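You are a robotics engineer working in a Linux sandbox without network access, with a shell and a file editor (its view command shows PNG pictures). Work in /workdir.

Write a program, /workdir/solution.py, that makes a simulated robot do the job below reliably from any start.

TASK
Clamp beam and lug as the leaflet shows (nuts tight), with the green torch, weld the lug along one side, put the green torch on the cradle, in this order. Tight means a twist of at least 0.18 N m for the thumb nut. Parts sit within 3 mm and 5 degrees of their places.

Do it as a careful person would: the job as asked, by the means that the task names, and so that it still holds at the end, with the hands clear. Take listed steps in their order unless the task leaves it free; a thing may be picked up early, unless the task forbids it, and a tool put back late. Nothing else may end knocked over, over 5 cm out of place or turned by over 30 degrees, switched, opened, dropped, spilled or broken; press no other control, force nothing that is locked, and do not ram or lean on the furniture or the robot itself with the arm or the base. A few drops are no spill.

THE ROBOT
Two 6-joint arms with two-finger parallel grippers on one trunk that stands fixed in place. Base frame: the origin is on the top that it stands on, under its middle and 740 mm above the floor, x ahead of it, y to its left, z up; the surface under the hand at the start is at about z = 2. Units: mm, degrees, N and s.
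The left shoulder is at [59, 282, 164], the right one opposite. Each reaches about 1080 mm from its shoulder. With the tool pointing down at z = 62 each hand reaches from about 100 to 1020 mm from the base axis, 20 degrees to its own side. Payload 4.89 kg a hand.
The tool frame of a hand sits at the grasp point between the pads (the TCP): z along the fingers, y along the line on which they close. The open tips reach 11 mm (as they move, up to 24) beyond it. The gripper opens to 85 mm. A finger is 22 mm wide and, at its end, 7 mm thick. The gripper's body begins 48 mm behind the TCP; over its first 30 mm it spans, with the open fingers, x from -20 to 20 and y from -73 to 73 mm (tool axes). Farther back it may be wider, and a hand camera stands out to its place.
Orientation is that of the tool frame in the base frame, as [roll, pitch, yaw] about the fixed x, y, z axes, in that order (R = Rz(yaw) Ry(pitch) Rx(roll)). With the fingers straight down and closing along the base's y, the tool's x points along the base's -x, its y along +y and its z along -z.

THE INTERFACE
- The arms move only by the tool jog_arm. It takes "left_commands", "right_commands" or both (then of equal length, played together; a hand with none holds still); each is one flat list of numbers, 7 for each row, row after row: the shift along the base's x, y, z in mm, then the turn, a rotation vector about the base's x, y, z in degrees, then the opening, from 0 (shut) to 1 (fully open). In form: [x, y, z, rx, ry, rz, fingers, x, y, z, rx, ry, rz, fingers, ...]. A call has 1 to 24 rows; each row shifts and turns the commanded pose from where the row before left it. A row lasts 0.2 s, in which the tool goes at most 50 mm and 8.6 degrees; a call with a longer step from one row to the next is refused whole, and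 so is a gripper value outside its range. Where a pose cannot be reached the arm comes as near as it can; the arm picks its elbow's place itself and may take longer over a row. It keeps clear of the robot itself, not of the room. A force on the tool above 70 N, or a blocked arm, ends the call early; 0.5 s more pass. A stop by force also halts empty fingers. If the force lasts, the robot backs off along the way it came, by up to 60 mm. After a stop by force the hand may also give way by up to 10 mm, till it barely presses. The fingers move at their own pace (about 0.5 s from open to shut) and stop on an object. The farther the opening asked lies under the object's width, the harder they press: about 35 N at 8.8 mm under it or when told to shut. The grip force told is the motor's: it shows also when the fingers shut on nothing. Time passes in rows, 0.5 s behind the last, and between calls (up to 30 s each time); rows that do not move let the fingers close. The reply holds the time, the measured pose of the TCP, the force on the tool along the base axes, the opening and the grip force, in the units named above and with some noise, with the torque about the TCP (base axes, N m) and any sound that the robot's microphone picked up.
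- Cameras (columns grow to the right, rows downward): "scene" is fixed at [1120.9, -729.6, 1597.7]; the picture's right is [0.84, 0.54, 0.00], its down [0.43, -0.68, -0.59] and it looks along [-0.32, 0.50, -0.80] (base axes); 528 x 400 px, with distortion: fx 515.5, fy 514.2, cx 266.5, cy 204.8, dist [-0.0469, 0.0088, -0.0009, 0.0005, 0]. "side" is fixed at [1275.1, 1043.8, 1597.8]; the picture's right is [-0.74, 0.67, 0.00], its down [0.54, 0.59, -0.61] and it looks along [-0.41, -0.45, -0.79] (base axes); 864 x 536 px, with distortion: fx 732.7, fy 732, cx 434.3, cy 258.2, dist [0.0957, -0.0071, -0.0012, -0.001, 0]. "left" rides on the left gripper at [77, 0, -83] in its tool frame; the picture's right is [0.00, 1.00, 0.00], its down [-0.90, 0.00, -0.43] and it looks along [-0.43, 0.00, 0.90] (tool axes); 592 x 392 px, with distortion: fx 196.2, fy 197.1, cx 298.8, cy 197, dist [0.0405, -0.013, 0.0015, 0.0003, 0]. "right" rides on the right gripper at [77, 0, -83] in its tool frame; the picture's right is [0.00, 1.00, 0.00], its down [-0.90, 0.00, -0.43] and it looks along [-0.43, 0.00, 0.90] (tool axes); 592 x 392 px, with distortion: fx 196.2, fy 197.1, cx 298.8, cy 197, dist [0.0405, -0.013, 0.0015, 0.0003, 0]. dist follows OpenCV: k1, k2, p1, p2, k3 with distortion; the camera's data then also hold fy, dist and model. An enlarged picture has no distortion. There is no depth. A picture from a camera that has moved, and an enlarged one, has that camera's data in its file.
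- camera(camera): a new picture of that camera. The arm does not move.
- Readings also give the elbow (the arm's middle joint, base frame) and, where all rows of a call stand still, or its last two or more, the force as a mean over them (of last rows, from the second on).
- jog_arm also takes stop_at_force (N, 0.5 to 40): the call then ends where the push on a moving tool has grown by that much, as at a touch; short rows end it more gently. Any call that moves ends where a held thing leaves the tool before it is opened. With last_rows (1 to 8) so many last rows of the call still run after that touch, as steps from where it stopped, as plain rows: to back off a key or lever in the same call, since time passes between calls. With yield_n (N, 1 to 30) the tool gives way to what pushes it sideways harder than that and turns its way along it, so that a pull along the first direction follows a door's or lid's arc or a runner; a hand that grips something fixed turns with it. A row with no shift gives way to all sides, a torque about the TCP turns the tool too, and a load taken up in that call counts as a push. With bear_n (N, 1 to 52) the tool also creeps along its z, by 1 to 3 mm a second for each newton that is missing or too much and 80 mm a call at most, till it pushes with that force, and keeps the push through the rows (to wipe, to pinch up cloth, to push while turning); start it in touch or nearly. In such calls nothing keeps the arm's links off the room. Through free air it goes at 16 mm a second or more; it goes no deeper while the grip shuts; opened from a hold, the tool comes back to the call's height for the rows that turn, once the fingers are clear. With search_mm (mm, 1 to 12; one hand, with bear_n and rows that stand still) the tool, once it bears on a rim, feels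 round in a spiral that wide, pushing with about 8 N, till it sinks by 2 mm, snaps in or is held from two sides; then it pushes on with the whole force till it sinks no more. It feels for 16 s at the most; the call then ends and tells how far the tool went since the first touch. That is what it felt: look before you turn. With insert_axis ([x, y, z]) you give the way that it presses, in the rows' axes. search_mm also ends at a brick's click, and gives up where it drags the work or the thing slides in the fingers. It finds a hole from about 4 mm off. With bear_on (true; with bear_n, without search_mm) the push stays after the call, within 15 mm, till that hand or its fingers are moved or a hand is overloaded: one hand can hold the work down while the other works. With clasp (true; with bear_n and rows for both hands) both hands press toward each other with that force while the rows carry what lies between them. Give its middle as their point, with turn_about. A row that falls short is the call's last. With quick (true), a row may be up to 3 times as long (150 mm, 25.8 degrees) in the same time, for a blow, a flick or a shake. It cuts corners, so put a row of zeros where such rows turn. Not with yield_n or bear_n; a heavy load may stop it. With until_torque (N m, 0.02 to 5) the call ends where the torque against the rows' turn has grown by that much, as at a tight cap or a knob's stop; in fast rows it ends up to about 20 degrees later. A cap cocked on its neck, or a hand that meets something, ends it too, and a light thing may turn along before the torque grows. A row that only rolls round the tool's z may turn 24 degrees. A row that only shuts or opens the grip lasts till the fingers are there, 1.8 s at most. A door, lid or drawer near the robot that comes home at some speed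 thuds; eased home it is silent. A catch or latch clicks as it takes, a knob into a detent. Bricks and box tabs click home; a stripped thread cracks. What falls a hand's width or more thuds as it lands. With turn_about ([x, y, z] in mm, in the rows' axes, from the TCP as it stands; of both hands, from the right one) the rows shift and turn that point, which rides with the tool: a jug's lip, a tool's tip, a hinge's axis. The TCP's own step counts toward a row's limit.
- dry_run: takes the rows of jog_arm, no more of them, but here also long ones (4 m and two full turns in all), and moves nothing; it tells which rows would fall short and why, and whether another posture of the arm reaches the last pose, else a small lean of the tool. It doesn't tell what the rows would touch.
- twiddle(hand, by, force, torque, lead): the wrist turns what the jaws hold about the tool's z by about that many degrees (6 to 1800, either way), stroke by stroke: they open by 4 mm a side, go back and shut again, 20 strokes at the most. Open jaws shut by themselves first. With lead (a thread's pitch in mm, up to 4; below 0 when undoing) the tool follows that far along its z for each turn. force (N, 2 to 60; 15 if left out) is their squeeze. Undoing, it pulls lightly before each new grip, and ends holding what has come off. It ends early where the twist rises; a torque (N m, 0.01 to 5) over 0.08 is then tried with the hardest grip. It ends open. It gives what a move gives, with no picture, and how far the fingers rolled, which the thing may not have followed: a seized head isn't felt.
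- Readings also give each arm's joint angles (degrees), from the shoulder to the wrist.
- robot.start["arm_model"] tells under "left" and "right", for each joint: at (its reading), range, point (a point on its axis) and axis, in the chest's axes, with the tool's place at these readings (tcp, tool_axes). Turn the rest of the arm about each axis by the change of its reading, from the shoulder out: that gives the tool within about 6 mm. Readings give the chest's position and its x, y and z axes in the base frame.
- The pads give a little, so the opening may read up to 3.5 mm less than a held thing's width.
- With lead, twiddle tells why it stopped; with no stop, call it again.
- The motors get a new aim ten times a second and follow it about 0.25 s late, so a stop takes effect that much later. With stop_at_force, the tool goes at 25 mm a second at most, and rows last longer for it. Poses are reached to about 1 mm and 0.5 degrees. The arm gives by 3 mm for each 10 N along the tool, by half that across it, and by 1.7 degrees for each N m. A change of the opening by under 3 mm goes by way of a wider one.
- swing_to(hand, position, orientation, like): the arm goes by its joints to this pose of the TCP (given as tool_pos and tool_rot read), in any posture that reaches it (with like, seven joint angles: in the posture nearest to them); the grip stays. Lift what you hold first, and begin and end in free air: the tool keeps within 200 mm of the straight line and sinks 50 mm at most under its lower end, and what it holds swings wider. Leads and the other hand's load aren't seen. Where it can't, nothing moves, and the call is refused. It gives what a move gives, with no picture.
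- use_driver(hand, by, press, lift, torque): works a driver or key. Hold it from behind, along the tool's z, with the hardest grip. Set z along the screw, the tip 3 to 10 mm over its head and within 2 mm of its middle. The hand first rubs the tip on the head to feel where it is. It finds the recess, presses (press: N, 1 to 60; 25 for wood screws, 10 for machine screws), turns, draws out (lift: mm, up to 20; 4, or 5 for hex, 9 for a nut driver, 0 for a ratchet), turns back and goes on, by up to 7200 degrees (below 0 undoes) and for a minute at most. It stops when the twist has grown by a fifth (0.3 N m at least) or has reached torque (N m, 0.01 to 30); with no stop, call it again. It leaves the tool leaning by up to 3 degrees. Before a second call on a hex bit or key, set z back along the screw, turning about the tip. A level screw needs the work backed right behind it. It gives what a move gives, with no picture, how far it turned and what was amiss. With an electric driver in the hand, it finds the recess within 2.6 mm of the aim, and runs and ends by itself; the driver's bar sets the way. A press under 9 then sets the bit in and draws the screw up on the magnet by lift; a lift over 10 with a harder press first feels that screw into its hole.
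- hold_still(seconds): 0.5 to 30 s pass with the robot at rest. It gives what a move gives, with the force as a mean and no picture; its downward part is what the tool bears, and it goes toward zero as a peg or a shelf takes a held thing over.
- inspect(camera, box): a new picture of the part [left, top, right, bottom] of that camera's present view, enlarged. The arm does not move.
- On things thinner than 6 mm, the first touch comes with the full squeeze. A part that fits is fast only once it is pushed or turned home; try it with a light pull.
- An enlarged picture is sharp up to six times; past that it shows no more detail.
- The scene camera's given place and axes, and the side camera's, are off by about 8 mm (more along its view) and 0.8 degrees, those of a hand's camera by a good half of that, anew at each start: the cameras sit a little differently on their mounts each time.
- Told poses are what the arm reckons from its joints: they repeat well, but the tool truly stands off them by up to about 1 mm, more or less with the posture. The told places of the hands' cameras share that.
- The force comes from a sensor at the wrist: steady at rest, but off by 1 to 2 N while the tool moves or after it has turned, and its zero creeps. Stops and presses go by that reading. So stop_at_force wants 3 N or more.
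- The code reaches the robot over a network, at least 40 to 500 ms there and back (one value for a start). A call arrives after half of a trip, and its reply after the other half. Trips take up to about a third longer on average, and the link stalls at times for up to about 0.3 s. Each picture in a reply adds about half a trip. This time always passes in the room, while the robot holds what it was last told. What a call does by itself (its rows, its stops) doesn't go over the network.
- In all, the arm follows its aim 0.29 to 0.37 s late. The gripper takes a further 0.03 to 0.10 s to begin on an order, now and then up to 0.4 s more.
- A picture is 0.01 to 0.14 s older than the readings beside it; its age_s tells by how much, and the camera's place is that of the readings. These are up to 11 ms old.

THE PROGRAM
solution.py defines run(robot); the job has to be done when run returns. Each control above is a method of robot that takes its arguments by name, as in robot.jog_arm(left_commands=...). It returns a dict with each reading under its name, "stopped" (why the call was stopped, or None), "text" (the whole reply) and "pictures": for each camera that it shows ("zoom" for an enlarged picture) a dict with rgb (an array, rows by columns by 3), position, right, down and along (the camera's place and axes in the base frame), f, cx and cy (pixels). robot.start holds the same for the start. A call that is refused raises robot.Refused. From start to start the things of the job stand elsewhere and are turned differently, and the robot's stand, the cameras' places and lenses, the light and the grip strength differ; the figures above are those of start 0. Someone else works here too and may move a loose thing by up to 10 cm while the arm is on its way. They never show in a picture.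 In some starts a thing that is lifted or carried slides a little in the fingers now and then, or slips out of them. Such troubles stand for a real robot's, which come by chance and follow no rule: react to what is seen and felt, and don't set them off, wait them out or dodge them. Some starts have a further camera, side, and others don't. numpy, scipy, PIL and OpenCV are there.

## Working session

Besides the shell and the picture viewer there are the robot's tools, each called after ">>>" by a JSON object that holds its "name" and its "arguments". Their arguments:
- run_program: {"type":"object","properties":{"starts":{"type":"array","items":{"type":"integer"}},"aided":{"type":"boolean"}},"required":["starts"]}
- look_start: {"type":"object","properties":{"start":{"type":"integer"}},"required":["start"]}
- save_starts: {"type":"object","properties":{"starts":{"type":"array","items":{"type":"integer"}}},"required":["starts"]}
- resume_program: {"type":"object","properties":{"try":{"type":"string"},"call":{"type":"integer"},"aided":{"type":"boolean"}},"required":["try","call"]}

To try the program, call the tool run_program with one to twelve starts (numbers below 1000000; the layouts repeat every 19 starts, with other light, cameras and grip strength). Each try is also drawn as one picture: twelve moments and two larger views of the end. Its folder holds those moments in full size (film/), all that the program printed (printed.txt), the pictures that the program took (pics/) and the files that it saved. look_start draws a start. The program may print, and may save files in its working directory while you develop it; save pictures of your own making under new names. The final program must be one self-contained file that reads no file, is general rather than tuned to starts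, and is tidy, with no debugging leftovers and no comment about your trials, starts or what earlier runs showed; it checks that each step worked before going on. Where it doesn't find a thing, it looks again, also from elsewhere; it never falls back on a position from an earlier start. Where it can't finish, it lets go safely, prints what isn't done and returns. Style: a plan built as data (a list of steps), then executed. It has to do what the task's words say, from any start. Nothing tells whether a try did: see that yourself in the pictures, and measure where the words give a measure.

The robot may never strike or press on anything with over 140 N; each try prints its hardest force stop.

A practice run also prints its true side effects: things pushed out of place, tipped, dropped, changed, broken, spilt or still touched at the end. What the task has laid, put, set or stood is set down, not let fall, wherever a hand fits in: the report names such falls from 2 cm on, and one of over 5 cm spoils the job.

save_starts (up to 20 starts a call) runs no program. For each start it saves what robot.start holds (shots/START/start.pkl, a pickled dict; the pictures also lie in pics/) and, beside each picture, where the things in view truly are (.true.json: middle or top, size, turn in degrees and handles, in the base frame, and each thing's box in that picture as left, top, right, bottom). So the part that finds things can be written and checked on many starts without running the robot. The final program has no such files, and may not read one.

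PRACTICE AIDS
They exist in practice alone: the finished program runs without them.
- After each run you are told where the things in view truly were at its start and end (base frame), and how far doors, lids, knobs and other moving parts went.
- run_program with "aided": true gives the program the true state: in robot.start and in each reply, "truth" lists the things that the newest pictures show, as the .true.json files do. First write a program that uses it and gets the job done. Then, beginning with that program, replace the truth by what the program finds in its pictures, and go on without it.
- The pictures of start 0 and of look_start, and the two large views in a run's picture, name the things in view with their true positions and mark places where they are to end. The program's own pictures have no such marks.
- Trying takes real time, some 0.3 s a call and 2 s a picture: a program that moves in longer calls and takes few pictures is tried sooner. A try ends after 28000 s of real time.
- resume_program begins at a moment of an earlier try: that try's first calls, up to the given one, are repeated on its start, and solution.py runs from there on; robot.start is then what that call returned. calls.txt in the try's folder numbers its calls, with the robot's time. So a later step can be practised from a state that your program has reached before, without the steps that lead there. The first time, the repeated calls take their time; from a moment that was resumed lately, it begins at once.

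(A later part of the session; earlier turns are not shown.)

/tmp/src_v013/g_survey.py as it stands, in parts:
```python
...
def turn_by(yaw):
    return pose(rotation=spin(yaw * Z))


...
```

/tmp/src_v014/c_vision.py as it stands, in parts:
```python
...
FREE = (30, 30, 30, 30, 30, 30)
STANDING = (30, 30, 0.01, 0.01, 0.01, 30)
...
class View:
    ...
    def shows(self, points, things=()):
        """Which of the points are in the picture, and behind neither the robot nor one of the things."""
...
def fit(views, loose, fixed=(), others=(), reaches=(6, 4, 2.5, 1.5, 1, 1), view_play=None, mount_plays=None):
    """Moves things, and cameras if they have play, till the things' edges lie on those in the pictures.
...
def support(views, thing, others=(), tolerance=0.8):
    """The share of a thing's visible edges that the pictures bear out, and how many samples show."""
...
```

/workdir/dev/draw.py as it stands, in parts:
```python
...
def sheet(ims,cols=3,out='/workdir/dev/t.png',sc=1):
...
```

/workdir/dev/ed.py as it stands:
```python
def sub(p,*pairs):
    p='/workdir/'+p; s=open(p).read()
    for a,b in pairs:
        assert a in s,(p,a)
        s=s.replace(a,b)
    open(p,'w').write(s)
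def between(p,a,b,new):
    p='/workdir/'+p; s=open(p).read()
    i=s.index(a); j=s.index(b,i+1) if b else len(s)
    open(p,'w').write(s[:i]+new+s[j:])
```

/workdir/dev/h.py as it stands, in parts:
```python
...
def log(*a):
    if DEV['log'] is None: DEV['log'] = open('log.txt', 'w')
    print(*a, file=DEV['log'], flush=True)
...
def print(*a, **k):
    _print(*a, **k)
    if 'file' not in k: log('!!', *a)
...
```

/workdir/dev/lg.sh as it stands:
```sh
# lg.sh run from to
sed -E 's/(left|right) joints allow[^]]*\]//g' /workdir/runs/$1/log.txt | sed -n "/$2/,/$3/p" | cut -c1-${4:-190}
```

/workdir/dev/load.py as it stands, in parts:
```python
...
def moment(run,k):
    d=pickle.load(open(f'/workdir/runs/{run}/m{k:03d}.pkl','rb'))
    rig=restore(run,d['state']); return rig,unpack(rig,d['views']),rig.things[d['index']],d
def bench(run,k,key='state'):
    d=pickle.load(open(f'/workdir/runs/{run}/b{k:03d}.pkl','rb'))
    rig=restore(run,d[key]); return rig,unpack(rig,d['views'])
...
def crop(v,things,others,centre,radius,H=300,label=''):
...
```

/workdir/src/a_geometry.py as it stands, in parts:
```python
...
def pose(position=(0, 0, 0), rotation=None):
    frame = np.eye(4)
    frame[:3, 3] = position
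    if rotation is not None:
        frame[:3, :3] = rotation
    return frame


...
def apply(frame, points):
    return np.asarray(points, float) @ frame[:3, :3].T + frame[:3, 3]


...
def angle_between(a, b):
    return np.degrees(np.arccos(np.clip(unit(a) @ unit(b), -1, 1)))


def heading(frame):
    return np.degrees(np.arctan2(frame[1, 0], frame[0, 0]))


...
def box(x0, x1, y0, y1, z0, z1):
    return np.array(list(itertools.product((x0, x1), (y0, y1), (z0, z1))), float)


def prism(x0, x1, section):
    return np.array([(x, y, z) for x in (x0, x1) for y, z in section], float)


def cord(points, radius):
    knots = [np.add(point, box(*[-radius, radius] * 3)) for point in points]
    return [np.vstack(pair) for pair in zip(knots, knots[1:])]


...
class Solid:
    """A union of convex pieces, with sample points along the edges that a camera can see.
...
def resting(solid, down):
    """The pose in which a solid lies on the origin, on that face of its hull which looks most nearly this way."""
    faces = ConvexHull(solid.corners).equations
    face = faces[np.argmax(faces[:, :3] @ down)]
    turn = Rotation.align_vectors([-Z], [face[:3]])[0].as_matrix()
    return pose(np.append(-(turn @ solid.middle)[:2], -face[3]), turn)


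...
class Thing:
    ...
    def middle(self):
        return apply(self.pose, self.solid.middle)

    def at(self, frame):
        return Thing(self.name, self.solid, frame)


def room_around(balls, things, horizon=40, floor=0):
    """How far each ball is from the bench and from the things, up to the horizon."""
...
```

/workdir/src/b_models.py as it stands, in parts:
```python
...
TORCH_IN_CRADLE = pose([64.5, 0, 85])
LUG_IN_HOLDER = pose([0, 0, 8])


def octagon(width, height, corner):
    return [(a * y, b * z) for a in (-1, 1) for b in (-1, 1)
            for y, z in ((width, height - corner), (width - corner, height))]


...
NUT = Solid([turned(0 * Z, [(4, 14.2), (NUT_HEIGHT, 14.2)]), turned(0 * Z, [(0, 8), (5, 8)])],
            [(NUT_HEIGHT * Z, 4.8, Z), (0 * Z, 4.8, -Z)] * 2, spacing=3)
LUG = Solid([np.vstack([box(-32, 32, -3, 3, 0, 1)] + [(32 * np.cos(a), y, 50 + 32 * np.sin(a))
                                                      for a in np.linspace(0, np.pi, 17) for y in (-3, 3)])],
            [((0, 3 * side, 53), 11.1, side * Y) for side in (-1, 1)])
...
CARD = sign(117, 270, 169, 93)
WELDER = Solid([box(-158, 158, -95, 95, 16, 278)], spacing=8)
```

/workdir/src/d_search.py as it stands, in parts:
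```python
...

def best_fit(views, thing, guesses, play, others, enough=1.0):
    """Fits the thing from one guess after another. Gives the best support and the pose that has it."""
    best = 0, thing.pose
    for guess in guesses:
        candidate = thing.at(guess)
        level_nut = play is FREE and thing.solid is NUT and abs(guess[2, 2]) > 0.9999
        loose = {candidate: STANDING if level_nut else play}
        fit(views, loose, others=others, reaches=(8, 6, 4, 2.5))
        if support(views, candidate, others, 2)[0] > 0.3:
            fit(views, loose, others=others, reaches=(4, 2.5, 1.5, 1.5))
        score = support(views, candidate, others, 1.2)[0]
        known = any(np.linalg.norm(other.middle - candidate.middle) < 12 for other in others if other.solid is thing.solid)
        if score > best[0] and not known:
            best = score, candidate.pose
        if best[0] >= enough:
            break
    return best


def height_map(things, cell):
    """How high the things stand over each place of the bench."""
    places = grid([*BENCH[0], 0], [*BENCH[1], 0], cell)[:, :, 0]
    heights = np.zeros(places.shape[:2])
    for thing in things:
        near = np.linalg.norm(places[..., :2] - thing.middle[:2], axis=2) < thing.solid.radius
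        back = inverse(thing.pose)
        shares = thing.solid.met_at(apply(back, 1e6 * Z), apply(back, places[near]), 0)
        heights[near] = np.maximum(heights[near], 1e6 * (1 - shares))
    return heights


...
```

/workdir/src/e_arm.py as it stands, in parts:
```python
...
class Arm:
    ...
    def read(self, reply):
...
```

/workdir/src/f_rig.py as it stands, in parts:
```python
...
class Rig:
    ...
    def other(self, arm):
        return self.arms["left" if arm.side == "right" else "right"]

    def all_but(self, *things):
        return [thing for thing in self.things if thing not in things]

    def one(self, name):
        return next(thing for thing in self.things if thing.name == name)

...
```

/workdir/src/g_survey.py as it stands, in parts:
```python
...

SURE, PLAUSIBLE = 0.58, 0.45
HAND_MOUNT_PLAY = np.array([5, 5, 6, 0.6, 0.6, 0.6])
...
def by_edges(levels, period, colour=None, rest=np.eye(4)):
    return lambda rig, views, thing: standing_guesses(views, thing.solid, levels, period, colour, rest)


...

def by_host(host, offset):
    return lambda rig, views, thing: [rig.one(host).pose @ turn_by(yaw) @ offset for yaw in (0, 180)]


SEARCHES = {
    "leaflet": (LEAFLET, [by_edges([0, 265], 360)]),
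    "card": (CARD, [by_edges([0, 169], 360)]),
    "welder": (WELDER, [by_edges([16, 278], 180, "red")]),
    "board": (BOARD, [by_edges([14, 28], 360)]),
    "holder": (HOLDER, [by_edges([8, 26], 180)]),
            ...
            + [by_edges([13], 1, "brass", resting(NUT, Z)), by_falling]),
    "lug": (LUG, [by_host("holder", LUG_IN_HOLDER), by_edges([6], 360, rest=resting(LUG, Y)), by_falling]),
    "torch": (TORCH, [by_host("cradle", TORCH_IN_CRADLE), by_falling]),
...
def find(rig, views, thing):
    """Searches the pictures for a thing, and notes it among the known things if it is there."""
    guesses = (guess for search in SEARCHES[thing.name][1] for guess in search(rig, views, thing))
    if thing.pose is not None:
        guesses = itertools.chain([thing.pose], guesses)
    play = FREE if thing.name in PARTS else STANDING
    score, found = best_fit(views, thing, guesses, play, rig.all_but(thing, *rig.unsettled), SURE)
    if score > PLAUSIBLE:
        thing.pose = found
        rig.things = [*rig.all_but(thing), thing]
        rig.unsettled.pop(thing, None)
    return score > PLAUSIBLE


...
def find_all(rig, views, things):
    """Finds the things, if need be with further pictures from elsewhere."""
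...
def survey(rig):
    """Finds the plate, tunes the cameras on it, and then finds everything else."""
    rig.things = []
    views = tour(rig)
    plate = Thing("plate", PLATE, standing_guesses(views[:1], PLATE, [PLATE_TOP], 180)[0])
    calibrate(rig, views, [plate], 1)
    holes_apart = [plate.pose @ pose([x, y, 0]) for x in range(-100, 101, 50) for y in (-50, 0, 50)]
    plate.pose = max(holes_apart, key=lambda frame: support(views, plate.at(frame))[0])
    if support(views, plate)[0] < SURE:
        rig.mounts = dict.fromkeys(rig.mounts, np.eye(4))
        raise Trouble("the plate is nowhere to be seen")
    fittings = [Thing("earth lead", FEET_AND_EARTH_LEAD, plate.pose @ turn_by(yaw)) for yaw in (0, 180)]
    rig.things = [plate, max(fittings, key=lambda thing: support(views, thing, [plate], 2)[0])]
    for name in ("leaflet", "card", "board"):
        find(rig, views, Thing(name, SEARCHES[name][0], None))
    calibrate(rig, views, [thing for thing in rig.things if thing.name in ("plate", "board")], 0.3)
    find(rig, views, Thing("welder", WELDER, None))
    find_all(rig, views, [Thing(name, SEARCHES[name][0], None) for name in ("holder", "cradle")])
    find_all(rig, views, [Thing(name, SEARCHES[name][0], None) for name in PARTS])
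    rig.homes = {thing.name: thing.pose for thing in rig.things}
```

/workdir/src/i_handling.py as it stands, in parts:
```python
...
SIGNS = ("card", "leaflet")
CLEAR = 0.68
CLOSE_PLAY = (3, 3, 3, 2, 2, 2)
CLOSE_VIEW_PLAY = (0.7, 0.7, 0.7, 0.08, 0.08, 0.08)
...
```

View /workdir/dev/t.png

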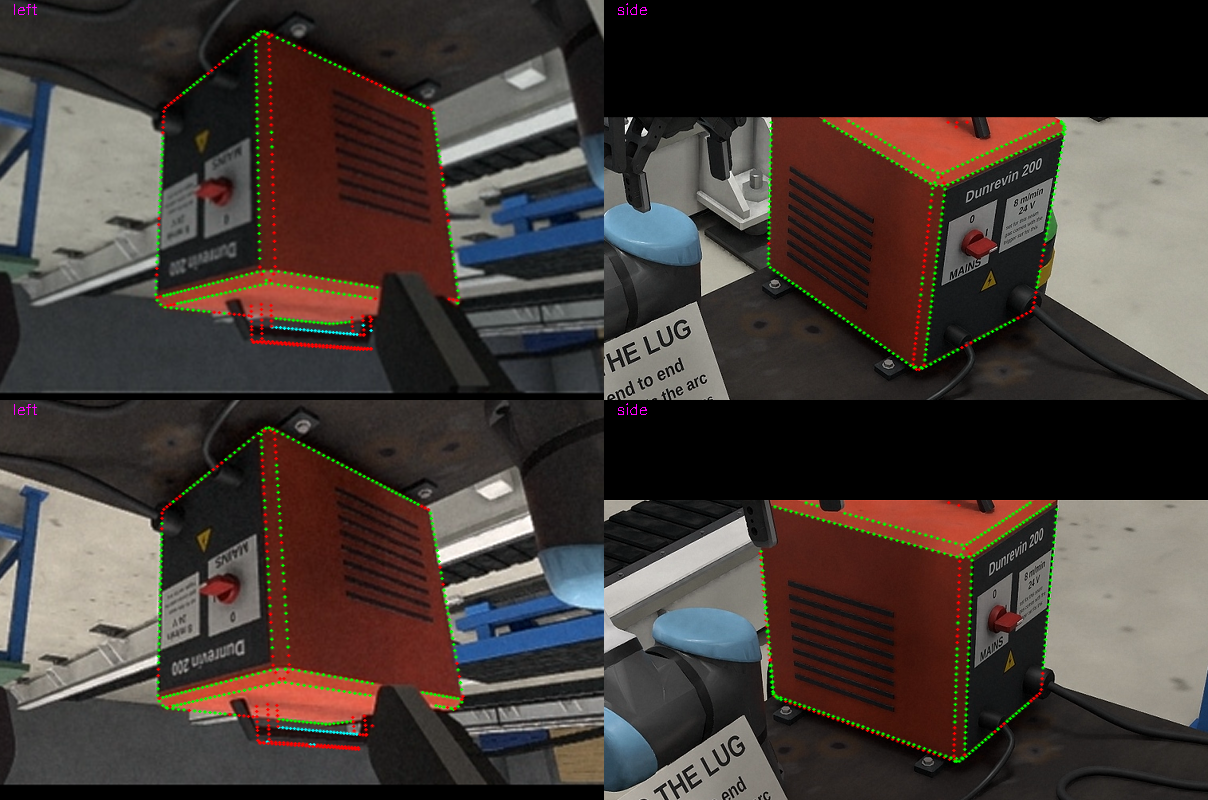

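```bash
cd /workdir && python - <<'E'
exec(open('dev/ed.py').read())
sub('src/b_models.py',("WELDER = Solid([box(-158, 158, -95, 95, 16, 278)], spacing=8)","""WELDER = Solid([np.vstack([prism(-145, 145, np.add(octagon(110, 140, 10), (0, 150))), box(-155, 155, -100, 100, 20, 280)]),
                *cord([(-102, 0, 285), (-90, 0, 324), (90, 0, 324), (102, 0, 285)], 6.5),
                box(150, 186, -64, -32, 172, 204)], spacing=10)"""),
("LUG_IN_HOLDER = pose([0, 0, 8])\n","LUG_IN_HOLDER = pose([0, 0, 8])\nWELDER_ON_LEAD = pose([580, 365, 0]) @ turn_by(-90)\n"))
sub('src/g_survey.py',("""[by_edges([16, 278], 180, "red")]),""","""[by_host("earth lead", WELDER_ON_LEAD), by_edges([20, 280], 360, "red")]),"""),
("""def by_host(host, offset):
    return lambda rig, views, thing: [rig.one(host).pose @ turn_by(yaw) @ offset for yaw in (0, 180)]
""","""def by_host(host, offset, slides=(0,)):
    return lambda rig, views, thing: [rig.one(host).pose @ turn_by(yaw) @ pose(slide * X) @ offset
                                      for slide in slides for yaw in (0, 180)]
"""),
("""    "lug": (LUG, [by_host("holder", LUG_IN_HOLDER), by_edges([6], 360, rest=resting(LUG, Y)), by_falling]),""",
"""    "lug": (LUG, [by_host("holder", LUG_IN_HOLDER, range(0, 41, 8)), by_edges([6], 360, rest=resting(LUG, Y)),
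                  by_falling]),"""),
("""    find(rig, views, Thing("welder", WELDER, None))
    find_all(rig, views, [Thing(name, SEARCHES[name][0], None) for name in ("holder", "cradle")])
""","""    find_all(rig, views, [Thing(name, SEARCHES[name][0], None) for name in ("welder", "holder", "cradle")])
"""))
E
cat > /tmp/w.py <<'E'
exec(open('/workdir/dev/load.py').read())
for run in ('016_start36','016_start48','016_start4','015_start36','014_start48','014_start49','015_start57'):
    rig,views=bench(run,1,'end'); views=views[:14]
    rig.things=[t for t in rig.things if t.name in ('plate','earth lead','leaflet','card','board')]
    w=Thing('welder',WELDER,None); ok=find(rig,views,w)
    print(run,ok,w.pose[:3,3].round(1),round(heading(w.pose),1),support(views,w,rig.things,1.2))
E
python /tmp/w.py; for r in runs/015_*; do echo $r; grep -E "DROP|^!!| find (nut|lug)|PLAN (nut|lug)" $r/log.txt | sed -n '4,$p' | cut -c1-150 | head -14; done | head -120
```

```text
016_start36 True [124.9 782.3   0. ] 0.3 (np.float32(0.62151617), 665)
016_start48 True [124.1 833.   -0. ] -0.0 (np.float32(0.6643861), 766)
016_start4 True [125.4 731.6  -0. ] 0.1 (np.float32(0.70955914), 842)
015_start36 True [124.6 782.6   0. ] 0.3 (np.float32(0.696774), 299)
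014_start48 True [123.7 832.8   0. ] -0.2 (np.float32(0.60437596), 351)
014_start49 True [123.9 730.6   0. ] 0.3 (np.float32(0.67707187), 464)
015_start57 True [124.  833.4  -0. ] -0.1 (np.float32(0.617129), 267)
runs/015_start36
 DROP beam from [691.2 192.8  45.4] h-66.0 t11.7
!! lay the beam into the shoes: TEST DROP beam
 PLAN nut [659. 354.   9.] left w29  to [490.2  80.4 147. ] h-20.1 t0.0 cost 0.5 (0.5 0.0) lean 0 0 16s
 DROP nut from [663.8 329.6  45.5] h14.3 t11.5
!! screw the first nut tight: TEST DROP nut
 find nut True 10 views [688.8 293.8  -0. ] h28.5 t0.0 0.58/560 1s
 PLAN nut [689. 294.   8.] left w29  to [490.2  80.4 147. ] h-20.1 t0.0 cost 0.5 (0.5 0.0) lean 0 0 12s
!! screw the first nut tight: the nut is not where it was
 find nut True 10 views [688.8 293.7  16. ] h-35.2 t180.0 0.75/958 0s
 PLAN nut [463. 500.   8.] left w29 STOP to [660.5 370.2   0. ] h9.9 t0.0 cost 12.3 (6.6 0.7) lean 25 25 65s
!! screw the first nut tight: the left arm did not arrive (stopped in row 14 (left hand): the arm was blocked (upper arm on something outside); the co
 PLAN nut [463. 500.   8.] left w29 STOP to [660.5 370.2   0. ] h169.9 t0.0 cost 12.8 (7.2 0.7) lean 25 25 56s
!! screw the first nut tight: the left arm did not arrive (stopped in row 22 (left hand): the arm was blocked (upper arm on something outside); the co
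 PLAN nut [463. 500.   8.] left w29 STOP to [660.5 370.2   0. ] h9.9 t0.0 cost 15.6 (9.9 0.7) lean 25 25 66s
runs/015_start57
 DROP shoe from [403.4 -10.3  79.6] h10.6 t87.8
!! stand the first shoe in its ringed holes: TEST DROP shoe
 DROP beam from [670.1 276.7  44.4] h-64.6 t11.3
!! lay the beam into the shoes: TEST DROP beam
!! lay the beam into the shoes: the beam slipped out of the fingers
!! lay the beam into the shoes: the beam is not where it was
!! put the second strap on its stud: the strap slipped out of the fingers
 PLAN nut [654. 498.   8.] left w29  to [489.1 130.3 147. ] h-20.1 t0.0 cost 0.5 (0.5 0.0) lean 0 0 2s
 PLAN nut [572. 469.   8.] left w29  to [489.3 370.3 147. ] h9.9 t0.0 cost 0.6 (0.6 0.0) lean 0 0 1s
 PLAN lug [389. 510.  49.] left w6  to [489.2 250.3 132. ] h-90.1 t0.0 cost 0.7 (0.1 0.6) lean 15 15 0s
!! set the lug into the forks: the lug slipped out of the fingers
 find lug True 9 views [519.8 558.9  -0.6] h-65.5 t89.5 0.65/392 2s
 PLAN lug SHOVE [557. 576.  -0.]
!! set the lug into the forks: no hand can get at the lug as it lies
runs/015_start58
 DROP shoe from [ 685.2 -193.9   53.8] h-2.0 t14.5
!! stand the first shoe in its ringed holes: TEST DROP shoe
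 DROP strap from [ 471.2 -132.    74.1] h106.2 t9.4
!! put the first strap on its stud: TEST DROP strap
 PLAN nut [684. 302.   9.] left w29  to [490.4 129.5 147. ] h-20.0 t0.0 cost 0.5 (0.5 0.0) lean 0 0 3s
 DROP nut from [689.6 289.3  45. ] h1.3 t10.3
!! screw the first nut tight: TEST DROP nut
 find nut True 9 views [534.7 -32.1   0. ] h-2.0 t0.0 0.76/39 1s
 PLAN nut [708. 403.   8.] left w29  to [490.4 129.5 147. ] h-20.0 t0.0 cost 0.5 (0.5 0.0) lean 0 0 13s
 PLAN nut SHOVE [535. -32.   9.]
!! screw the second nut tight: no hand can get at the nut as it lies
 PLAN nut SHOVE [535. -32.   9.]
!! screw the second nut tight: no hand can get at the nut as it lies
 PLAN nut SHOVE [535. -32.   9.]
runs/015_start59
 PLAN nut [649. 351.   8.] left w29  to [489.5  29.8 147. ] h-29.9 t0.0 cost 0.5 (0.5 0.0) lean 0 0 2s
 DROP nut from [664.5 356.5  46. ] h-7.6 t20.0
!! screw the first nut tight: TEST DROP nut
 find nut True 10 views [699.4 378.2  17. ] h-133.7 t180.0 0.68/979 4s
 PLAN nut [709. 336.   9.] left w29  to [489.5  29.8 147. ] h-29.9 t0.0 cost 0.5 (0.5 0.0) lean 0 0 69s
!! screw the first nut tight: the fingers missed the nut
 find nut True 9 views [635.  356.3  -0. ] h-15.9 t0.0 0.84/604 1s
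 PLAN nut [635. 356.   8.] left w29  to [489.5  29.8 147. ] h-29.9 t0.0 cost 0.5 (0.5 0.0) lean 0 0 61s
 PLAN nut [699. 378.   8.] left w29 STOP to [570.5   5.9  56.1] h-97.0 t90.0 cost 20.8 (3.1 3.0) lean 45 45 62s
!! screw the second nut tight: the fingers missed the nut
 find nut True 10 views [699.4 393.9  17. ] h150.8 t180.0 0.67/940 4s
 PLAN nut [699. 394.   8.] left w29 STOP to [570.5   5.9  56.1] h-97.0 t90.0 cost 20.9 (3.1 3.2) lean 45 45 62s
 PLAN nut [568.   3.  56.] left w29 STOP to [658.9 320.1   0. ] h160.1 t0.0 cost 11.1 (4.6 1.6) lean 55 35 10s
!! screw the second nut tight: the nut is not where it was
runs/015_start60
 DROP shoe from [ 607.6 -122.9   59. ] h-91.4 t2.4
!! stand the first shoe in its ringed holes: TEST DROP shoe
 DROP beam from [674.2 253.4  44. ] h82.2 t1.2
!! lay the beam into the shoes: TEST DROP beam
!! lay the beam into the shoes: no hand can get at the beam as it lies
!! lay the beam into the shoes: no hand can get at the beam as it lies
!! lay the beam into the shoes: no hand can get at the beam as it lies
!! lay the beam into the shoes: no hand can get at the beam as it lies
!! Not done: lay the beam into the shoes; put the first strap on its stud; put the second strap on its stud; screw the first nut tight; screw the seco
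runs/015_start61
 DROP beam from [671.7  73.4  45.7] h-74.5 t12.6
!! lay the beam into the shoes: TEST DROP beam
!! lay the beam into the shoes: the beam slipped out of the fingers
 PLAN nut [693. 439.   8.] left w29  to [489.9  30.1 147. ] h-30.0 t0.0 cost 0.5 (0.5 0.0) lean 0 0 2s
 DROP nut from [690.3 426.2  43.2] h21.3 t4.1
!! screw the first nut tight: TEST DROP nut
 find nut True 10 views [657.1 441.3  17. ] h164.6 t180.0 0.70/924 3s
 PLAN nut [649. 283.   8.] left w29  to [489.9  30.1 147. ] h-30.0 t0.0 cost 0.5 (0.5 0.0) lean 0 0 61s
 PLAN nut [657. 441.   8.] left w29 STOP to [570.9   6.2  56.1] h-118.5 t90.0 cost 20.9 (3.2 3.0) lean 45 45 63s
!! screw the second nut tight: the nut is not where it was put
 find nut True 10 views [ 535.2 -131.3   -0. ] h0.0 t0.0 0.63/49 1s
 PLAN nut SHOVE [ 535. -131.    8.]
!! screw the second nut tight: no hand can get at the nut as it lies
 PLAN nut SHOVE [ 535. -131.    8.]
runs/015_start62
!! stand the second shoe in its ringed holes: no clear way for the right arm
!! lay the beam into the shoes: the beam slipped out of the fingers
 PLAN nut [637. 446.   8.] left w29  to [490.6 130.1 147. ] h-20.0 t0.0 cost 0.9 (0.9 0.0) lean 0 0 2s
 PLAN nut [713. 578.   8.] left w29  to [490.5 370.1 147. ] h10.0 t0.0 cost 0.6 (0.6 0.0) lean 0 0 1s
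 PLAN lug [390. 510.  49.] left w6  to [490.5 250.1 132. ] h-90.0 t0.0 cost 0.9 (0.2 0.7) lean 0 0 1s
!! set the lug into the forks: the lug slipped out of the fingers
 find lug True 9 views [389.6 512.8   7.7] h89.9 t0.3 0.69/1115 0s
 PLAN lug [389. 513.  49.] left w6  to [490.5 250.1 132. ] h-90.0 t0.0 cost 0.7 (0.0 0.7) lean 0 0 0s
 DROP lug from [375.6 507.8  53.1] h100.2 t6.6
!! set the lug into the forks: TEST DROP lug
 find lug True 9 views [395.1 481.9  33.3] h106.1 t111.7 0.85/890 9s
 PLAN lug [431. 494.  18.] left w64 STOP to [660.5 209.2   3. ] h0.0 t90.0 cost 23.3 (4.0 2.9) lean 10 30 2s
 PLAN lug [661. 250.   3.] left w64 STOP to [390.3 510.4   8. ] h90.0 t0.0 cost 11.1 (4.0 1.4) lean 45 45 1s
 PLAN lug [390. 510.  49.] left w6  to [490.5 250.1 132. ] h-90.0 t0.0 cost 0.7 (0.0 0.7) lean 0 0 0s
runs/015_start64
!! stand the second shoe in its ringed holes: the shoe slipped out of the fingers
!! put the second strap on its stud: the strap slipped out of the fingers
!! put the second strap on its stud: the strap slipped out of the fingers
 PLAN nut [640. 347.   8.] left w29  to [488.8  80.1 147. ] h-20.0 t0.0 cost 0.5 (0.5 0.0) lean 0 0 15s
 DROP nut from [638.1 355.4  44.4] h7.8 t10.4
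!! screw the first nut tight: TEST DROP nut
 find nut True 10 views [679.3 375.3  17. ] h178.9 t180.0 0.66/1027 3s
 PLAN nut [458. 479.   9.] left w29 STOP to [318.8  30.1   0. ] h-40.0 t0.0 cost 11.1 (4.6 1.6) lean 35 35 55s
 PLAN nut [318.  30.   7.] right w29  to [488.8  80.1 147. ] h40.0 t0.0 cost 1.7 (1.7 0.0) lean 0 0 46s
 PLAN nut [679. 375.   8.] left w29 STOP to [419.9  44.1  56.1] h15.7 t90.0 cost 20.0 (1.2 5.3) lean 25 65 55s
!! screw the second nut tight: the nut is not where it was put
 find nut True 10 views [533.7 -81.8   0. ] h0.0 t0.0 0.65/39 1s
 PLAN nut SHOVE [534. -82.   9.]
!! screw the second nut tight: no hand can get at the nut as it lies
runs/015_start65
 DROP beam from [661.7 267.7  44.5] h-70.8 t4.0
!! lay the beam into the shoes: TEST DROP beam
 PLAN nut [676. 415.   9.] left w29  to [489.1 129.5 147. ] h-20.0 t0.0 cost 0.5 (0.5 0.0) lean 0 0 2s
 DROP nut from [668.8 426.7  44.4] h19.8 t1.4
```

```bash
cd /workdir && cat runs/01[3-6]*/log.txt | grep " find .* True 1[1-4] views" | awk '{n=$2; s=$(NF-1); split(s,a,"/"); print n,a[1],a[2],$NF}' | python -c "
import sys,collections,numpy as np
d=collections.defaultdict(list)
for l in sys.stdin:
    n,s,c,t=l.split(); d[n].append((float(s),int(c),int(t[:-1])))
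for n,v in d.items():
    v=np.array(v); print(n,len(v),np.percentile(v[:,0],[0,10,50,90]).round(2),np.percentile(v[:,1],[0,50]),np.percentile(v[:,2],[50,100]))
"; for r in runs/015_start65 runs/015_start74 runs/015_start59 runs/015_start62; do echo $r; grep -E "DROP|^!!| find (nut|lug)|PLAN (nut|lug)|^ B[0-9]" $r/log.txt | cut -c1-130 | sed -E 's/^( B[0-9]+).*/\1/' | sed -n '/DROP nut\|lug slipped/,$p' | uniq | head -28 | tail -22 | tr '\n' '|' | cut -c1-1500; echo; done
```

```text
leaflet 37 [0.61 0.62 0.69 0.76] [1502. 1636.] [2. 2.]
card 37 [0.78 0.81 0.85 0.88] [1125. 1312.] [1. 2.]
board 37 [0.61 0.66 0.73 0.79] [2536. 3247.] [1. 2.]
welder 35 [0.45 0.48 0.55 0.62] [185. 338.] [2. 2.]
holder 37 [0.59 0.6  0.62 0.64] [2303. 2725.] [2. 3.]
cradle 37 [0.56 0.58 0.61 0.63] [3607. 4061.] [2. 3.]
beam 37 [0.69 0.73 0.76 0.81] [2526. 3104.] [2. 2.]
shoe 74 [0.61 0.65 0.69 0.75] [1899.  2585.5] [ 3.5 12. ]
strap 74 [0.64 0.67 0.71 0.74] [1994. 2816.] [ 4. 20.]
nut 74 [0.62 0.7  0.87 0.92] [446.  674.5] [1. 1.]
lug 37 [0.61 0.65 0.68 0.69] [1083. 1364.] [0. 0.]
torch 37 [0.6  0.63 0.65 0.67] [2756. 3387.] [1. 1.]
runs/015_start65
 PLAN nut [668. 426.   8.] left w29  to [489.2 369.5 147. ] h10.0 t0.0 cost 0.5 (0.5 0.0) lean 0 0 1s| B81| PLAN lug [389. 510.  48.] left w6  to [489.2 249.5 132. ] h90.0 t0.0 cost 0.9 (0.2 0.8) lean 15 15 1s| DROP lug from [391.8 513.8  52.1] h-84.4 t6.7|!! set the lug into the forks: TEST DROP lug| find lug True 9 views [372.1 777.1   7.9] h-169.0 t91.5 0.83/1037 1s| B84| PLAN lug SHOVE [380. 737.   7.]| find lug True 9 views [364.9 777.8   1.2] h-164.4 t90.2 0.85/1117 0s| B85| PLAN lug SHOVE [376. 738.   1.]| find lug True 9 views [364.9 777.6   1.3] h-164.3 t90.1 0.85/1120 0s| B86| PLAN lug SHOVE [376. 738.   1.]| find lug True 9 views [359.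  790.8   1.3] h-165.6 t90.1 0.86/1106 0s| B87| PLAN lug SHOVE [369. 751.   1.]| find lug True 9 views [351.8 799.5   1.4] h-168.5 t90.1 0.84/1094 0s| B88| PLAN lug SHOVE [360. 759.   1.]| find lug True 9 views [347.4 811.8   1. ] h-170.3 t90.1 0.82/1068 0s| B89|

runs/015_start74
 DROP nut from [667.2 350.7  45.6] h5.3 t7.3|!! screw the first nut tight: TEST DROP nut| find nut True 10 views [683.7 308.8  17. ] h-144.4 t180.0 0.68/926 4s| B67| PLAN nut [684. 309.   8.] left w29 STOP to [421.   44.2  56.1] h144.2 t90.0 cost 20.1 (1.2 5.3) lean 25 65 57s|!! screw the first nut tight: the nut is not where it was put| find nut True 10 views [535.1 -79.8   0. ] h0.0 t0.0 0.62/83 1s| B73| PLAN nut SHOVE [462. 500.   8.]| find nut True 10 views [462.4 500.3  -0. ] h16.7 t0.0 0.75/466 0s| B74| PLAN nut SHOVE [535. -80.   9.]|!! screw the first nut tight: no hand can get at the nut as it lies| B75| PLAN nut SHOVE [535. -80.   9.]|!! screw the first nut tight: no hand can get at the nut as it lies| B76| PLAN nut SHOVE [535. -80.   9.]|!! screw the first nut tight: no hand can get at the nut as it lies|!! Not done: screw the first nut tight; screw the second nut tight; set the lug into the forks; weld the lug along one side; put t|

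runs/015_start59
 find nut True 9 views [635.  356.3  -0. ] h-15.9 t0.0 0.84/604 1s| B49| PLAN nut [635. 356.   8.] left w29  to [489.5  29.8 147. ] h-29.9 t0.0 cost 0.5 (0.5 0.0) lean 0 0 61s| B55| PLAN nut [699. 378.   8.] left w29 STOP to [570.5   5.9  56.1] h-97.0 t90.0 cost 20.8 (3.1 3.0) lean 45 45 62s|!! screw the second nut tight: the fingers missed the nut| find nut True 10 views [699.4 393.9  17. ] h150.8 t180.0 0.67/940 4s| B57| PLAN nut [699. 394.   8.] left w29 STOP to [570.5   5.9  56.1] h-97.0 t90.0 cost 20.9 (3.1 3.2) lean 45 45 62s| B63| PLAN nut [568.   3.  56.] left w29 STOP to [658.9 320.1   0. ] h160.1 t0.0 cost 11.1 (4.6 1.6) lean 55 35 10s|!! screw the second nut tight: the nut is not where it was| find nut True 10 views [572.1   8.3  48.7] h128.2 t67.0 0.65/630 0s| B65| PLAN nut [567.   3.  52.] left w29 STOP to [658.9 320.1   0. ] h0.1 t0.0 cost 9.3 (3.6 0.7) lean 42 25 13s| B72| PLAN nut [659. 320.   9.] left w29  to [489.  269.8 147. ] h0.1 t0.0 cost 0.4 (0.4 0.0) lean 0 0 1s| B79| PLAN lug [389. 409.  49.] left w6  to [489.2 149.8 132. ] h-89.9 t0.0 cost 0.9 (0.2 0.7) lean 15 15 1s|!! set the lug into the forks: the lug slipped out of the fingers|!! set the lug into the forks: the left arm did not arrive (stopped in row 1 (left hand): the held thing left the tool; the comman| find lug True 10 views [515.1 653.3 -11.3] h89.6 t92.6 0.58/1257 24s|

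runs/015_start62
!! set the lug into the forks: the lug slipped out of the fingers| find lug True 9 views [389.6 512.8   7.7] h89.9 t0.3 0.69/1115 0s| B55| PLAN lug [389. 513.  49.] left w6  to [490.5 250.1 132. ] h-90.0 t0.0 cost 0.7 (0.0 0.7) lean 0 0 0s| DROP lug from [375.6 507.8  53.1] h100.2 t6.6|!! set the lug into the forks: TEST DROP lug| find lug True 9 views [395.1 481.9  33.3] h106.1 t111.7 0.85/890 9s| B58| PLAN lug [431. 494.  18.] left w64 STOP to [660.5 209.2   3. ] h0.0 t90.0 cost 23.3 (4.0 2.9) lean 10 30 2s| B64| PLAN lug [661. 250.   3.] left w64 STOP to [390.3 510.4   8. ] h90.0 t0.0 cost 11.1 (4.0 1.4) lean 45 45 1s| B70| PLAN lug [390. 510.  49.] left w6  to [490.5 250.1 132. ] h-90.0 t0.0 cost 0.7 (0.0 0.7) lean 0 0 0s|!! set the lug into the forks: the lug is not where it was put| find lug True 10 views [307.7 216.2   6.1] h8.3 t90.2 0.58/583 2s| B76| PLAN lug SHOVE [302. 257.   6.]|!! set the lug into the forks: no hand can get at the lug as it lies| B77| PLAN lug SHOVE [302. 257.   6.]|!! set the lug into the forks: no hand can get at the lug as it lies|!! Not done: set the lug into the forks; weld the lug along one side; put the torch on its cradle; leave the card and the leaflet |
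```

```bash
cd /workdir && sh dev/lg.sh 015_start74 " B73" " B74" 260; sh dev/lg.sh 015_start65 " B85" " B86" 260; sh dev/lg.sh 015_start62 " M74" " B76" 220
```

```text
 B73 leaflet 0.75/1182 strap 0.76/1977 nut 0.80/236 lug 0.68/709 torch 0.62/1362 shoe 0.72/1109 shoe 0.69/1348 beam 0.73/1162 strap 0.77/1758 card 0.83/1040 nut 0.61/56
 PLAN nut SHOVE [462. 500.   8.]
  604 802.5s push/set_fingers l [318.8 276.6 448.0] e[0.0 -0.2 -0.4] F[0.0 -1.7 -0.6] T[0.32 -0.07 -0.07] o6.1 g0.0
  605 806.1s push/travel l [545.1 439.2 62.5] e[-0.2 0.7 -0.1] F[2.8 3.5 1.9] T[-0.29 -0.05 0.47] o6.1 g0.1
  606 808.5s push/feel_to l [527.0 449.7 51.3] e[34.2 -19.1 23.7] F[-1.9 3.4 1.5] T[-0.07 -0.07 0.0] o5.8 g0.1 stopped in row 9 (left hand): the force on the tool changed by as much as was asked; the commanded pose now lies on the row's line, as far along as t
  607 810.2s push/withdraw l [545.9 437.4 63.1] e[0.6 -1.1 0.5] F[-0.7 0.2 -0.7] T[0.02 0.04 -0.05] o6.1 g0.0
  608 813.8s park/travel l [319.4 275.9 448.8] e[0.6 -0.9 0.4] F[-2.9 -5.7 -3.2] T[0.79 -0.51 0.09] o6.1 g0.0
 find nut True 10 views [462.4 500.3  -0. ] h16.7 t0.0 0.75/466 0s
 B74 leaflet 0.75/1179 strap 0.77/1977 lug 0.70/709 torch 0.62/1362 shoe 0.73/1109 shoe 0.71/1347 beam 0.73/1163 strap 0.77/1751 card 0.83/1033 nut 0.59/56 nut 0.81/241
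 B85 leaflet 0.64/1190 shoe 0.74/698 shoe 0.76/1173 strap 0.73/1835 strap 0.72/1593 nut 0.79/450 torch 0.64/1455 beam 0.77/1115 nut 0.73/379 card 0.78/1042 lug 0.77/535
 PLAN lug SHOVE [376. 738.   1.]
  666 1085.4s push/set_fingers l [318.8 276.3 448.5] e[0.1 -0.5 -0.1] F[0.4 -0.2 -0.3] T[0.03 -0.02 -0.05] o6.0 g0.0
  667 1089.5s push/travel l [443.9 714.3 84.5] e[-0.1 -0.3 -0.2] F[-0.8 -0.4 0.3] T[0.03 -0.07 -0.04] o6.0 g0.0
  668 1093.9s push/feel_to l [427.6 744.8 35.0] e[3.7 -4.6 7.6] F[0.2 1.6 1.8] T[-0.08 0.06 0.03] o6.0 g0.1 stopped in row 19 (left hand): the force on the tool changed by as much as was asked; the commanded pose now lies on the row's line, as far along as the
  669 1096.2s push/withdraw l [443.3 714.0 83.8] e[-0.7 -0.6 -0.9] F[0.3 0.3 0.2] T[-0.05 0.02 0.0] o6.0 g0.1
  670 1100.3s park/travel l [318.4 276.1 448.2] e[-0.3 -0.8 -0.4] F[0.9 -0.8 -0.2] T[0.1 0.0 -0.07] o6.0 g0.1
 find card True 6 views [266.7 351.9   0. ] h11.1 t0.0 0.74/957 0s
 find lug True 9 views [364.9 777.6   1.3] h-164.3 t90.1 0.85/1120 0s
 B86 leaflet 0.63/1191 shoe 0.75/698 shoe 0.76/1173 strap 0.73/1835 strap 0.73/1593 nut 0.79/450 torch 0.63/1455 beam 0.78/1115 nut 0.70/379 card 0.76/957 lug 0.77/538
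 M74 lug True [491.2 249.3 188.4] h-89.6 t0.2 moved [ 0.18 -0.33  0.32] [ 0.17 -0.17  0.24] sc 0.80/139 ri 0.88/141 le 0.77/85 si 0.84/134
  569 1026.1s lower/move l [490.6 250.7 262.1] e[0.0 0.1 -0.1] F[-0.6 0.5 -3.8] T[-0.07 0.16 0.05] o6.0 g41.9
  570 1030.9s lower/feel_to l [491.1 250.3 234.9] e[0.5 -0.3 0.5] F[-0.2 -0.1 -1.9] T[0.03 -0.08 -0.02] o6.0 g42.5
  571 1035.7s lower/feel_to l [491.1 250.5 210.1] e[0.4 -0.0 3.3] F[-0.5 0.5 2.7] T[-0.04 0.02 -0.01] o6.0 g42.0
  572 1037.3s let_go/set_fingers l [490.9 250.5 209.5] e[0.2 -0.0 2.2] F[0.2 -0.5 -2.0] T[0.06 0.02 0.01] o24.8 g0.1
  573 1039.9s let_go/withdraw l [490.3 250.6 280.4] e[-0.8 0.1 0.3] F[0.7 -0.1 -2.4] T[0.02 0.09 -0.01] o24.8 g0.1
 M75 lug False [491.3 249.9 132.9] h-90.1 t0.2 moved [0. 0. 0.] [0. 0. 0.] sc 0.08/138 ri 0.09/136 le 0.36/84 si 0.11/150
!! set the lug into the forks: the lug is not where it was put
  579 1046.8s park/travel l [318.3 276.8 447.8] e[-0.4 0.0 -0.4] F[1.5 -1.0 -2.0] T[0.14 0.1 -0.01] o24.8 g0.1
 find lug True 10 views [307.7 216.2   6.1] h8.3 t90.2 0.58/583 2s
 B76 leaflet 0.66/1311 shoe 0.76/1053 shoe 0.74/800 strap 0.67/1635 strap 0.68/1811 nut 0.80/452 nut 0.74/375 torch 0.65/1711 beam 0.75/1116 card 0.78/980 lug 0.55/406
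```

```bash
cd /workdir && sed -n '569,574p' runs/015_start62/calls.txt | cut -c1-150; cat > solution.py <<'E'
def run(robot):
    def show(r): print(r['left_tool_pos'], r['left_contact_force'], r['left_opening'], r['stopped'])
    for o in (24, 40, 55, 70, 85):
        robot.jog_arm(left_commands=[0,0,0,0,0,0,o/85]); show(robot.hold_still(seconds=0.5))
        robot.jog_arm(left_commands=[0,0,1,0,0,0,o/85]*4); show(robot.hold_still(seconds=0.5))
        robot.jog_arm(left_commands=[0,0,-1,0,0,0,o/85]*4)
E
```

```text
569 1026.1 s jog_arm
570 1030.9 s jog_arm
571 1035.7 s jog_arm
572 1037.3 s jog_arm
573 1039.9 s jog_arm
574 1041.0 s hold_still
```

>>> {"name": "resume_program", "arguments": {"try": "015_start62", "call": 571}}

```text
start 62: the program ran to its end; ended at 1069 s after 25 calls; force stops 0; side effects: lw card was pushed out of place; picture: runs/017_start62/film.png
truly, at the start (base frame, mm): beam shoe middle [681.0, -14.0, 59.0], turned -151.0 degrees; forked strap middle [635.0, -152.0, 33.0], turned -32.0 degrees; beam shoe middle [421.0, 27.0, 30.0], turned -152.0 degrees; forked strap middle [552.0, -32.0, 47.0], turned -23.0 degrees; narrow beam middle [697.0, 254.0, 40.0], turned -96.0 degrees; lifting lug middle [390.0, 510.0, 49.0], turned 90.0 degrees; thumb nut middle [637.0, 446.0, 9.0], turned -50.0 degrees; thumb nut middle [713.0, 578.0, 9.0], turned -36.0 degrees; green torch middle [553.0, 582.0, 63.0], turned 115.0 degrees; cradle top [553.0, 582.0, 69.0], turned 115.0 degrees; weld card middle [191.0, 330.0, 84.0], turned 90.0 degrees; leaflet middle [205.0, -67.0, 133.0], turned 88.0 degrees
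truly, at the end (base frame, mm): beam shoe middle [490.0, 144.0, 89.0], turned -90.0 degrees; forked strap middle [490.0, 170.0, 151.0], turned -90.0 degrees; beam shoe middle [490.0, 356.0, 89.0], turned 90.0 degrees; forked strap middle [490.0, 329.0, 151.0], turned 91.0 degrees; narrow beam middle [489.0, 251.0, 92.0], turned 90.0 degrees; lifting lug middle [491.0, 250.0, 173.0], turned 88.0 degrees; thumb nut middle [490.0, 130.0, 149.0], turned -20.0 degrees; thumb nut middle [490.0, 370.0, 149.0], turned 21.0 degrees; green torch middle [554.0, 583.0, 63.0], turned 115.0 degrees; cradle top [553.0, 582.0, 69.0], turned 115.0 degrees; weld card middle [261.0, 349.0, 84.0], turned 99.0 degrees; green torch trigger middle [552.0, 603.0, 85.0], slid to -0.0 (shut 0.0, open 5.0); leaflet middle [205.0, -67.0, 133.0], turned 88.0 degrees
truly, parts that move: green torch trigger slides from 0 (shut) to 5 (open) mm: -0 at the start, -0 to -0 on the way, -0 at the end; bench welder switch turns from 0 (shut) to 90 (open) degrees: 90 at the start, 90 to 90 on the way, 90 at the end
[491.0, 250.5, 209.4] [0.0, -0.4, -2.1] 24.8 None
[490.3, 250.2, 211.3] [0.8, -0.2, -2.7] 24.8 None
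[490.5, 250.2, 208.3] [-0.1, -0.5, -0.3] 39.6 None
[490.3, 250.7, 212.0] [0.7, -0.8, -0.6] 40.0 None
[490.7, 250.6, 208.0] [0.4, 0.0, 0.3] 54.8 None
[490.7, 250.7, 211.9] [0.4, 0.1, -0.7] 54.8 None
[490.4, 250.6, 207.6] [0.7, -0.1, 0.0] 70.8 None
[490.4, 250.6, 212.2] [0.5, -0.5, -1.0] 70.8 None
[490.6, 250.6, 208.0] [0.3, -0.2, 0.1] 85.2 None
[490.6, 250.6, 211.9] [0.2, 0.0, -0.5] 85.2 None
```

```bash
cd /workdir && cat runs/01[0-5]*/log.txt | grep -o "the [a-z]* slipped out" | sort | uniq -c; python - <<'E'
exec(open('dev/ed.py').read())
between('src/d_search.py','def best_fit(','def height_map(','''def has_room(thing, others):
    """False for a thing that would be sunk in the bench or in others, or would lie where its twin does."""
    balls = np.pad(apply(thing.pose, thing.solid.points[~thing.solid.rounded]), ((0, 0), (0, 1)))
    twins = [other for other in others if other.solid is thing.solid]
    return (np.mean(room_around(balls, others, 0) < -2.5) < 0.28
            and all(np.linalg.norm(twin.middle - thing.middle) > 12 for twin in twins))


def best_fit(views, thing, guesses, play, others, enough):
    """Fits the thing from one guess after another. Gives the best support and the pose that has it."""
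    best = 0, thing.pose
    for guess in guesses:
        candidate = thing.at(guess)
        level_nut = play is FREE and thing.solid is NUT and abs(guess[2, 2]) > 0.9999
        loose = {candidate: STANDING if level_nut else play}
        fit(views, loose, others=others, reaches=(8, 6, 4, 2.5))
        if support(views, candidate, others, 2)[0] > 0.3:
            fit(views, loose, others=others, reaches=(4, 2.5, 1.5, 1.5))
        share, count = support(views, candidate, others, 1.2)
        score = share * min(1, count / (20 * len(views)))
        if score > best[0] and has_room(candidate, others):
            best = score, candidate.pose
        if best[0] >= enough:
            break
    return best


''')
sub('src/g_survey.py',("""    score, found = best_fit(views, thing, guesses, play, rig.all_but(thing, *rig.unsettled), SURE)
""","""    enough = CLEAR if thing in rig.unsettled else SURE
    score, found = best_fit(views, thing, guesses, play, rig.all_but(thing, *rig.unsettled), enough)
"""),("SURE, PLAUSIBLE = 0.58, 0.45","CLEAR, SURE, PLAUSIBLE = 0.68, 0.58, 0.45"))
sub('src/i_handling.py',("CLEAR = 0.68\n",""))
E
cat > /tmp/w.py <<'E'
exec(open('/workdir/dev/load.py').read())
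import re
cases=[]
for f in sorted(glob.glob('/workdir/runs/01[45]_*/log.txt')):
    last=None; seen=set()
    for l in open(f):
        m=re.match(r' find (nut|lug|shoe|strap|beam|torch) (\w+) (\d+) views (.*)',l)
        if m: last=m
        b=re.match(r' B(\d+)',l)
        if b:
            if last and int(b[1])>1 and last[1] in sys.argv[1:]: cases.append((f.split('/')[-2],int(b[1]),last[1],last[4]))
            last=None
for run,k,name,was in cases:
    if run=='015_start65' and k>85: continue
    rig,views=bench(run,k); views=views[:10]
    for t in list(rig.unsettled):
        if t.name!=name: continue
        t0=time.process_time(); ok=find(rig,views,t)
        print(run,k,name,'was',was,'| now',ok,t.pose[:3,3].round(1),'t%.0f'%angle_between(t.pose[:3,2],Z),'%.2f/%d'%support(views,t,rig.things,1.2),'%.0fs'%(time.process_time()-t0),flush=True)
E
(python /tmp/w.py nut > /tmp/o1 2>&1 &) ; python /tmp/w.py lug; sleep 45; cat /tmp/o1
```

```text
      4 the beam slipped out
      4 the lug slipped out
      1 the nut slipped out
      5 the shoe slipped out
      5 the strap slipped out
015_start57 71 lug was [519.8 558.9  -0.6] h-65.5 t89.5 0.65/392 2s | now True [341.4 528.8  52.6] t112 0.56/1418 44s
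015_start59 81 lug was [515.1 653.3 -11.3] h89.6 t92.6 0.58/1257 24s | now True [388.3 443.3   6.5] t0 0.73/1232 1s
015_start62 55 lug was [389.6 512.8   7.7] h89.9 t0.3 0.69/1115 0s | now True [389.6 512.8   7.7] t0 0.68/1115 42s
015_start62 58 lug was [395.1 481.9  33.3] h106.1 t111.7 0.85/890 9s | now True [395.1 481.9  33.3] t112 0.85/890 14s
015_start62 76 lug was [307.7 216.2   6.1] h8.3 t90.2 0.58/583 2s | now True [307.7 216.2   5.9] t90 0.59/583 48s
015_start65 84 lug was [372.1 777.1   7.9] h-169.0 t91.5 0.83/1037 1s | now True [372.1 777.1   7.9] t91 0.83/1037 2s
015_start65 85 lug was [364.9 777.8   1.2] h-164.4 t90.2 0.85/1117 0s | now True [364.9 777.8   1.3] t90 0.85/1117 0s
015_start36 57 nut was [688.8 293.8  -0. ] h28.5 t0.0 0.58/560 1s | now True [688.8 293.7  17. ] t180 0.77/769 6s
015_start36 59 nut was [688.8 293.7  16. ] h-35.2 t180.0 0.75/958 0s | now True [688.7 293.7  16. ] t180 0.75/954 0s
015_start58 53 nut was [534.7 -32.1   0. ] h-2.0 t0.0 0.76/39 1s | now True [710.9 237.7  17. ] t180 0.71/721 6s
015_start59 47 nut was [699.4 378.2  17. ] h-133.7 t180.0 0.68/979 4s | now True [699.  379.9  14.9] t179 0.76/972 21s
015_start59 49 nut was [635.  356.3  -0. ] h-15.9 t0.0 0.84/604 1s | now True [635.  356.3  -0. ] t0 0.82/606 1s
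015_start59 57 nut was [699.4 393.9  17. ] h150.8 t180.0 0.67/940 4s | now True [698.8 395.5  15. ] t178 0.76/938 18s
015_start59 65 nut was [572.1   8.3  48.7] h128.2 t67.0 0.65/630 0s | now True [572.1   8.5  48.8] t67 0.65/619 45s
015_start61 41 nut was [657.1 441.3  17. ] h164.6 t180.0 0.70/924 3s | now True [657.3 441.1  17. ] t180 0.70/923 7s
015_start61 53 nut was [ 535.2 -131.3   -0. ] h0.0 t0.0 0.63/49 1s | now True [572.1   8.2  49.4] t67 0.68/608 36s
015_start64 48 nut was [679.3 375.3  17. ] h178.9 t180.0 0.66/1027 3s | now True [679.1 376.   15.1] t179 0.69/1029 19s
015_start64 68 nut was [533.7 -81.8   0. ] h0.0 t0.0 0.65/39 1s | now True [253.1  54.9  49.4] t45 0.53/588 45s
015_start65 68 nut was [668.4 425.7  -0. ] h35.1 t0.0 0.79/680 1s | now True [668.5 425.5  -0. ] t0 0.78/680 1s
015_start74 67 nut was [683.7 308.8  17. ] h-144.4 t180.0 0.68/926 4s | now True [683.7 308.8  17. ] t180 0.71/927 7s
```

```bash
cd /workdir && tail -2 /tmp/o1; cat > /tmp/w2.py <<'E'
exec(open('/workdir/dev/load.py').read())
ims=[]
rig,views=bench('015_start57',71); t=rig.one('lug'); t.pose=rig.homes['lug']
for v in views[:9]:
    if v.shows(t.middle[None]).all(): ims.append(crop(v,[t],rig.things,t.middle,70,250,'57'))
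ims=ims[-4:]
for run,k in (('015_start64',67),('015_start74',72),('015_start59',62)):
    rig,views,t,d=moment(run,k); t.pose=d['after']; print(run,t.pose[:3,3].round(1),t.pose[:3,2].round(2))
    row=[crop(v,[t],rig.things,t.middle,40,250,run[-2:]) for v in views]
    ims+=(row+[np.zeros_like(row[0])]*4)[:4]
sheet(ims,4)
E
python /tmp/w2.py
```

```text
015_start65 68 nut was [668.4 425.7  -0. ] h35.1 t0.0 0.79/680 1s | now True [668.5 425.5  -0. ] t0 0.78/680 1s
015_start74 67 nut was [683.7 308.8  17. ] h-144.4 t180.0 0.68/926 4s | now True [683.7 308.8  17. ] t180 0.71/927 7s
015_start64 [420.1  43.3  55.4] [-0.71  0.71  0.  ]
015_start74 [420.9  44.3  55.9] [-0.71  0.71  0.01]
015_start59 [574.3   8.7  56. ] [-0.71 -0.71  0.01]
```

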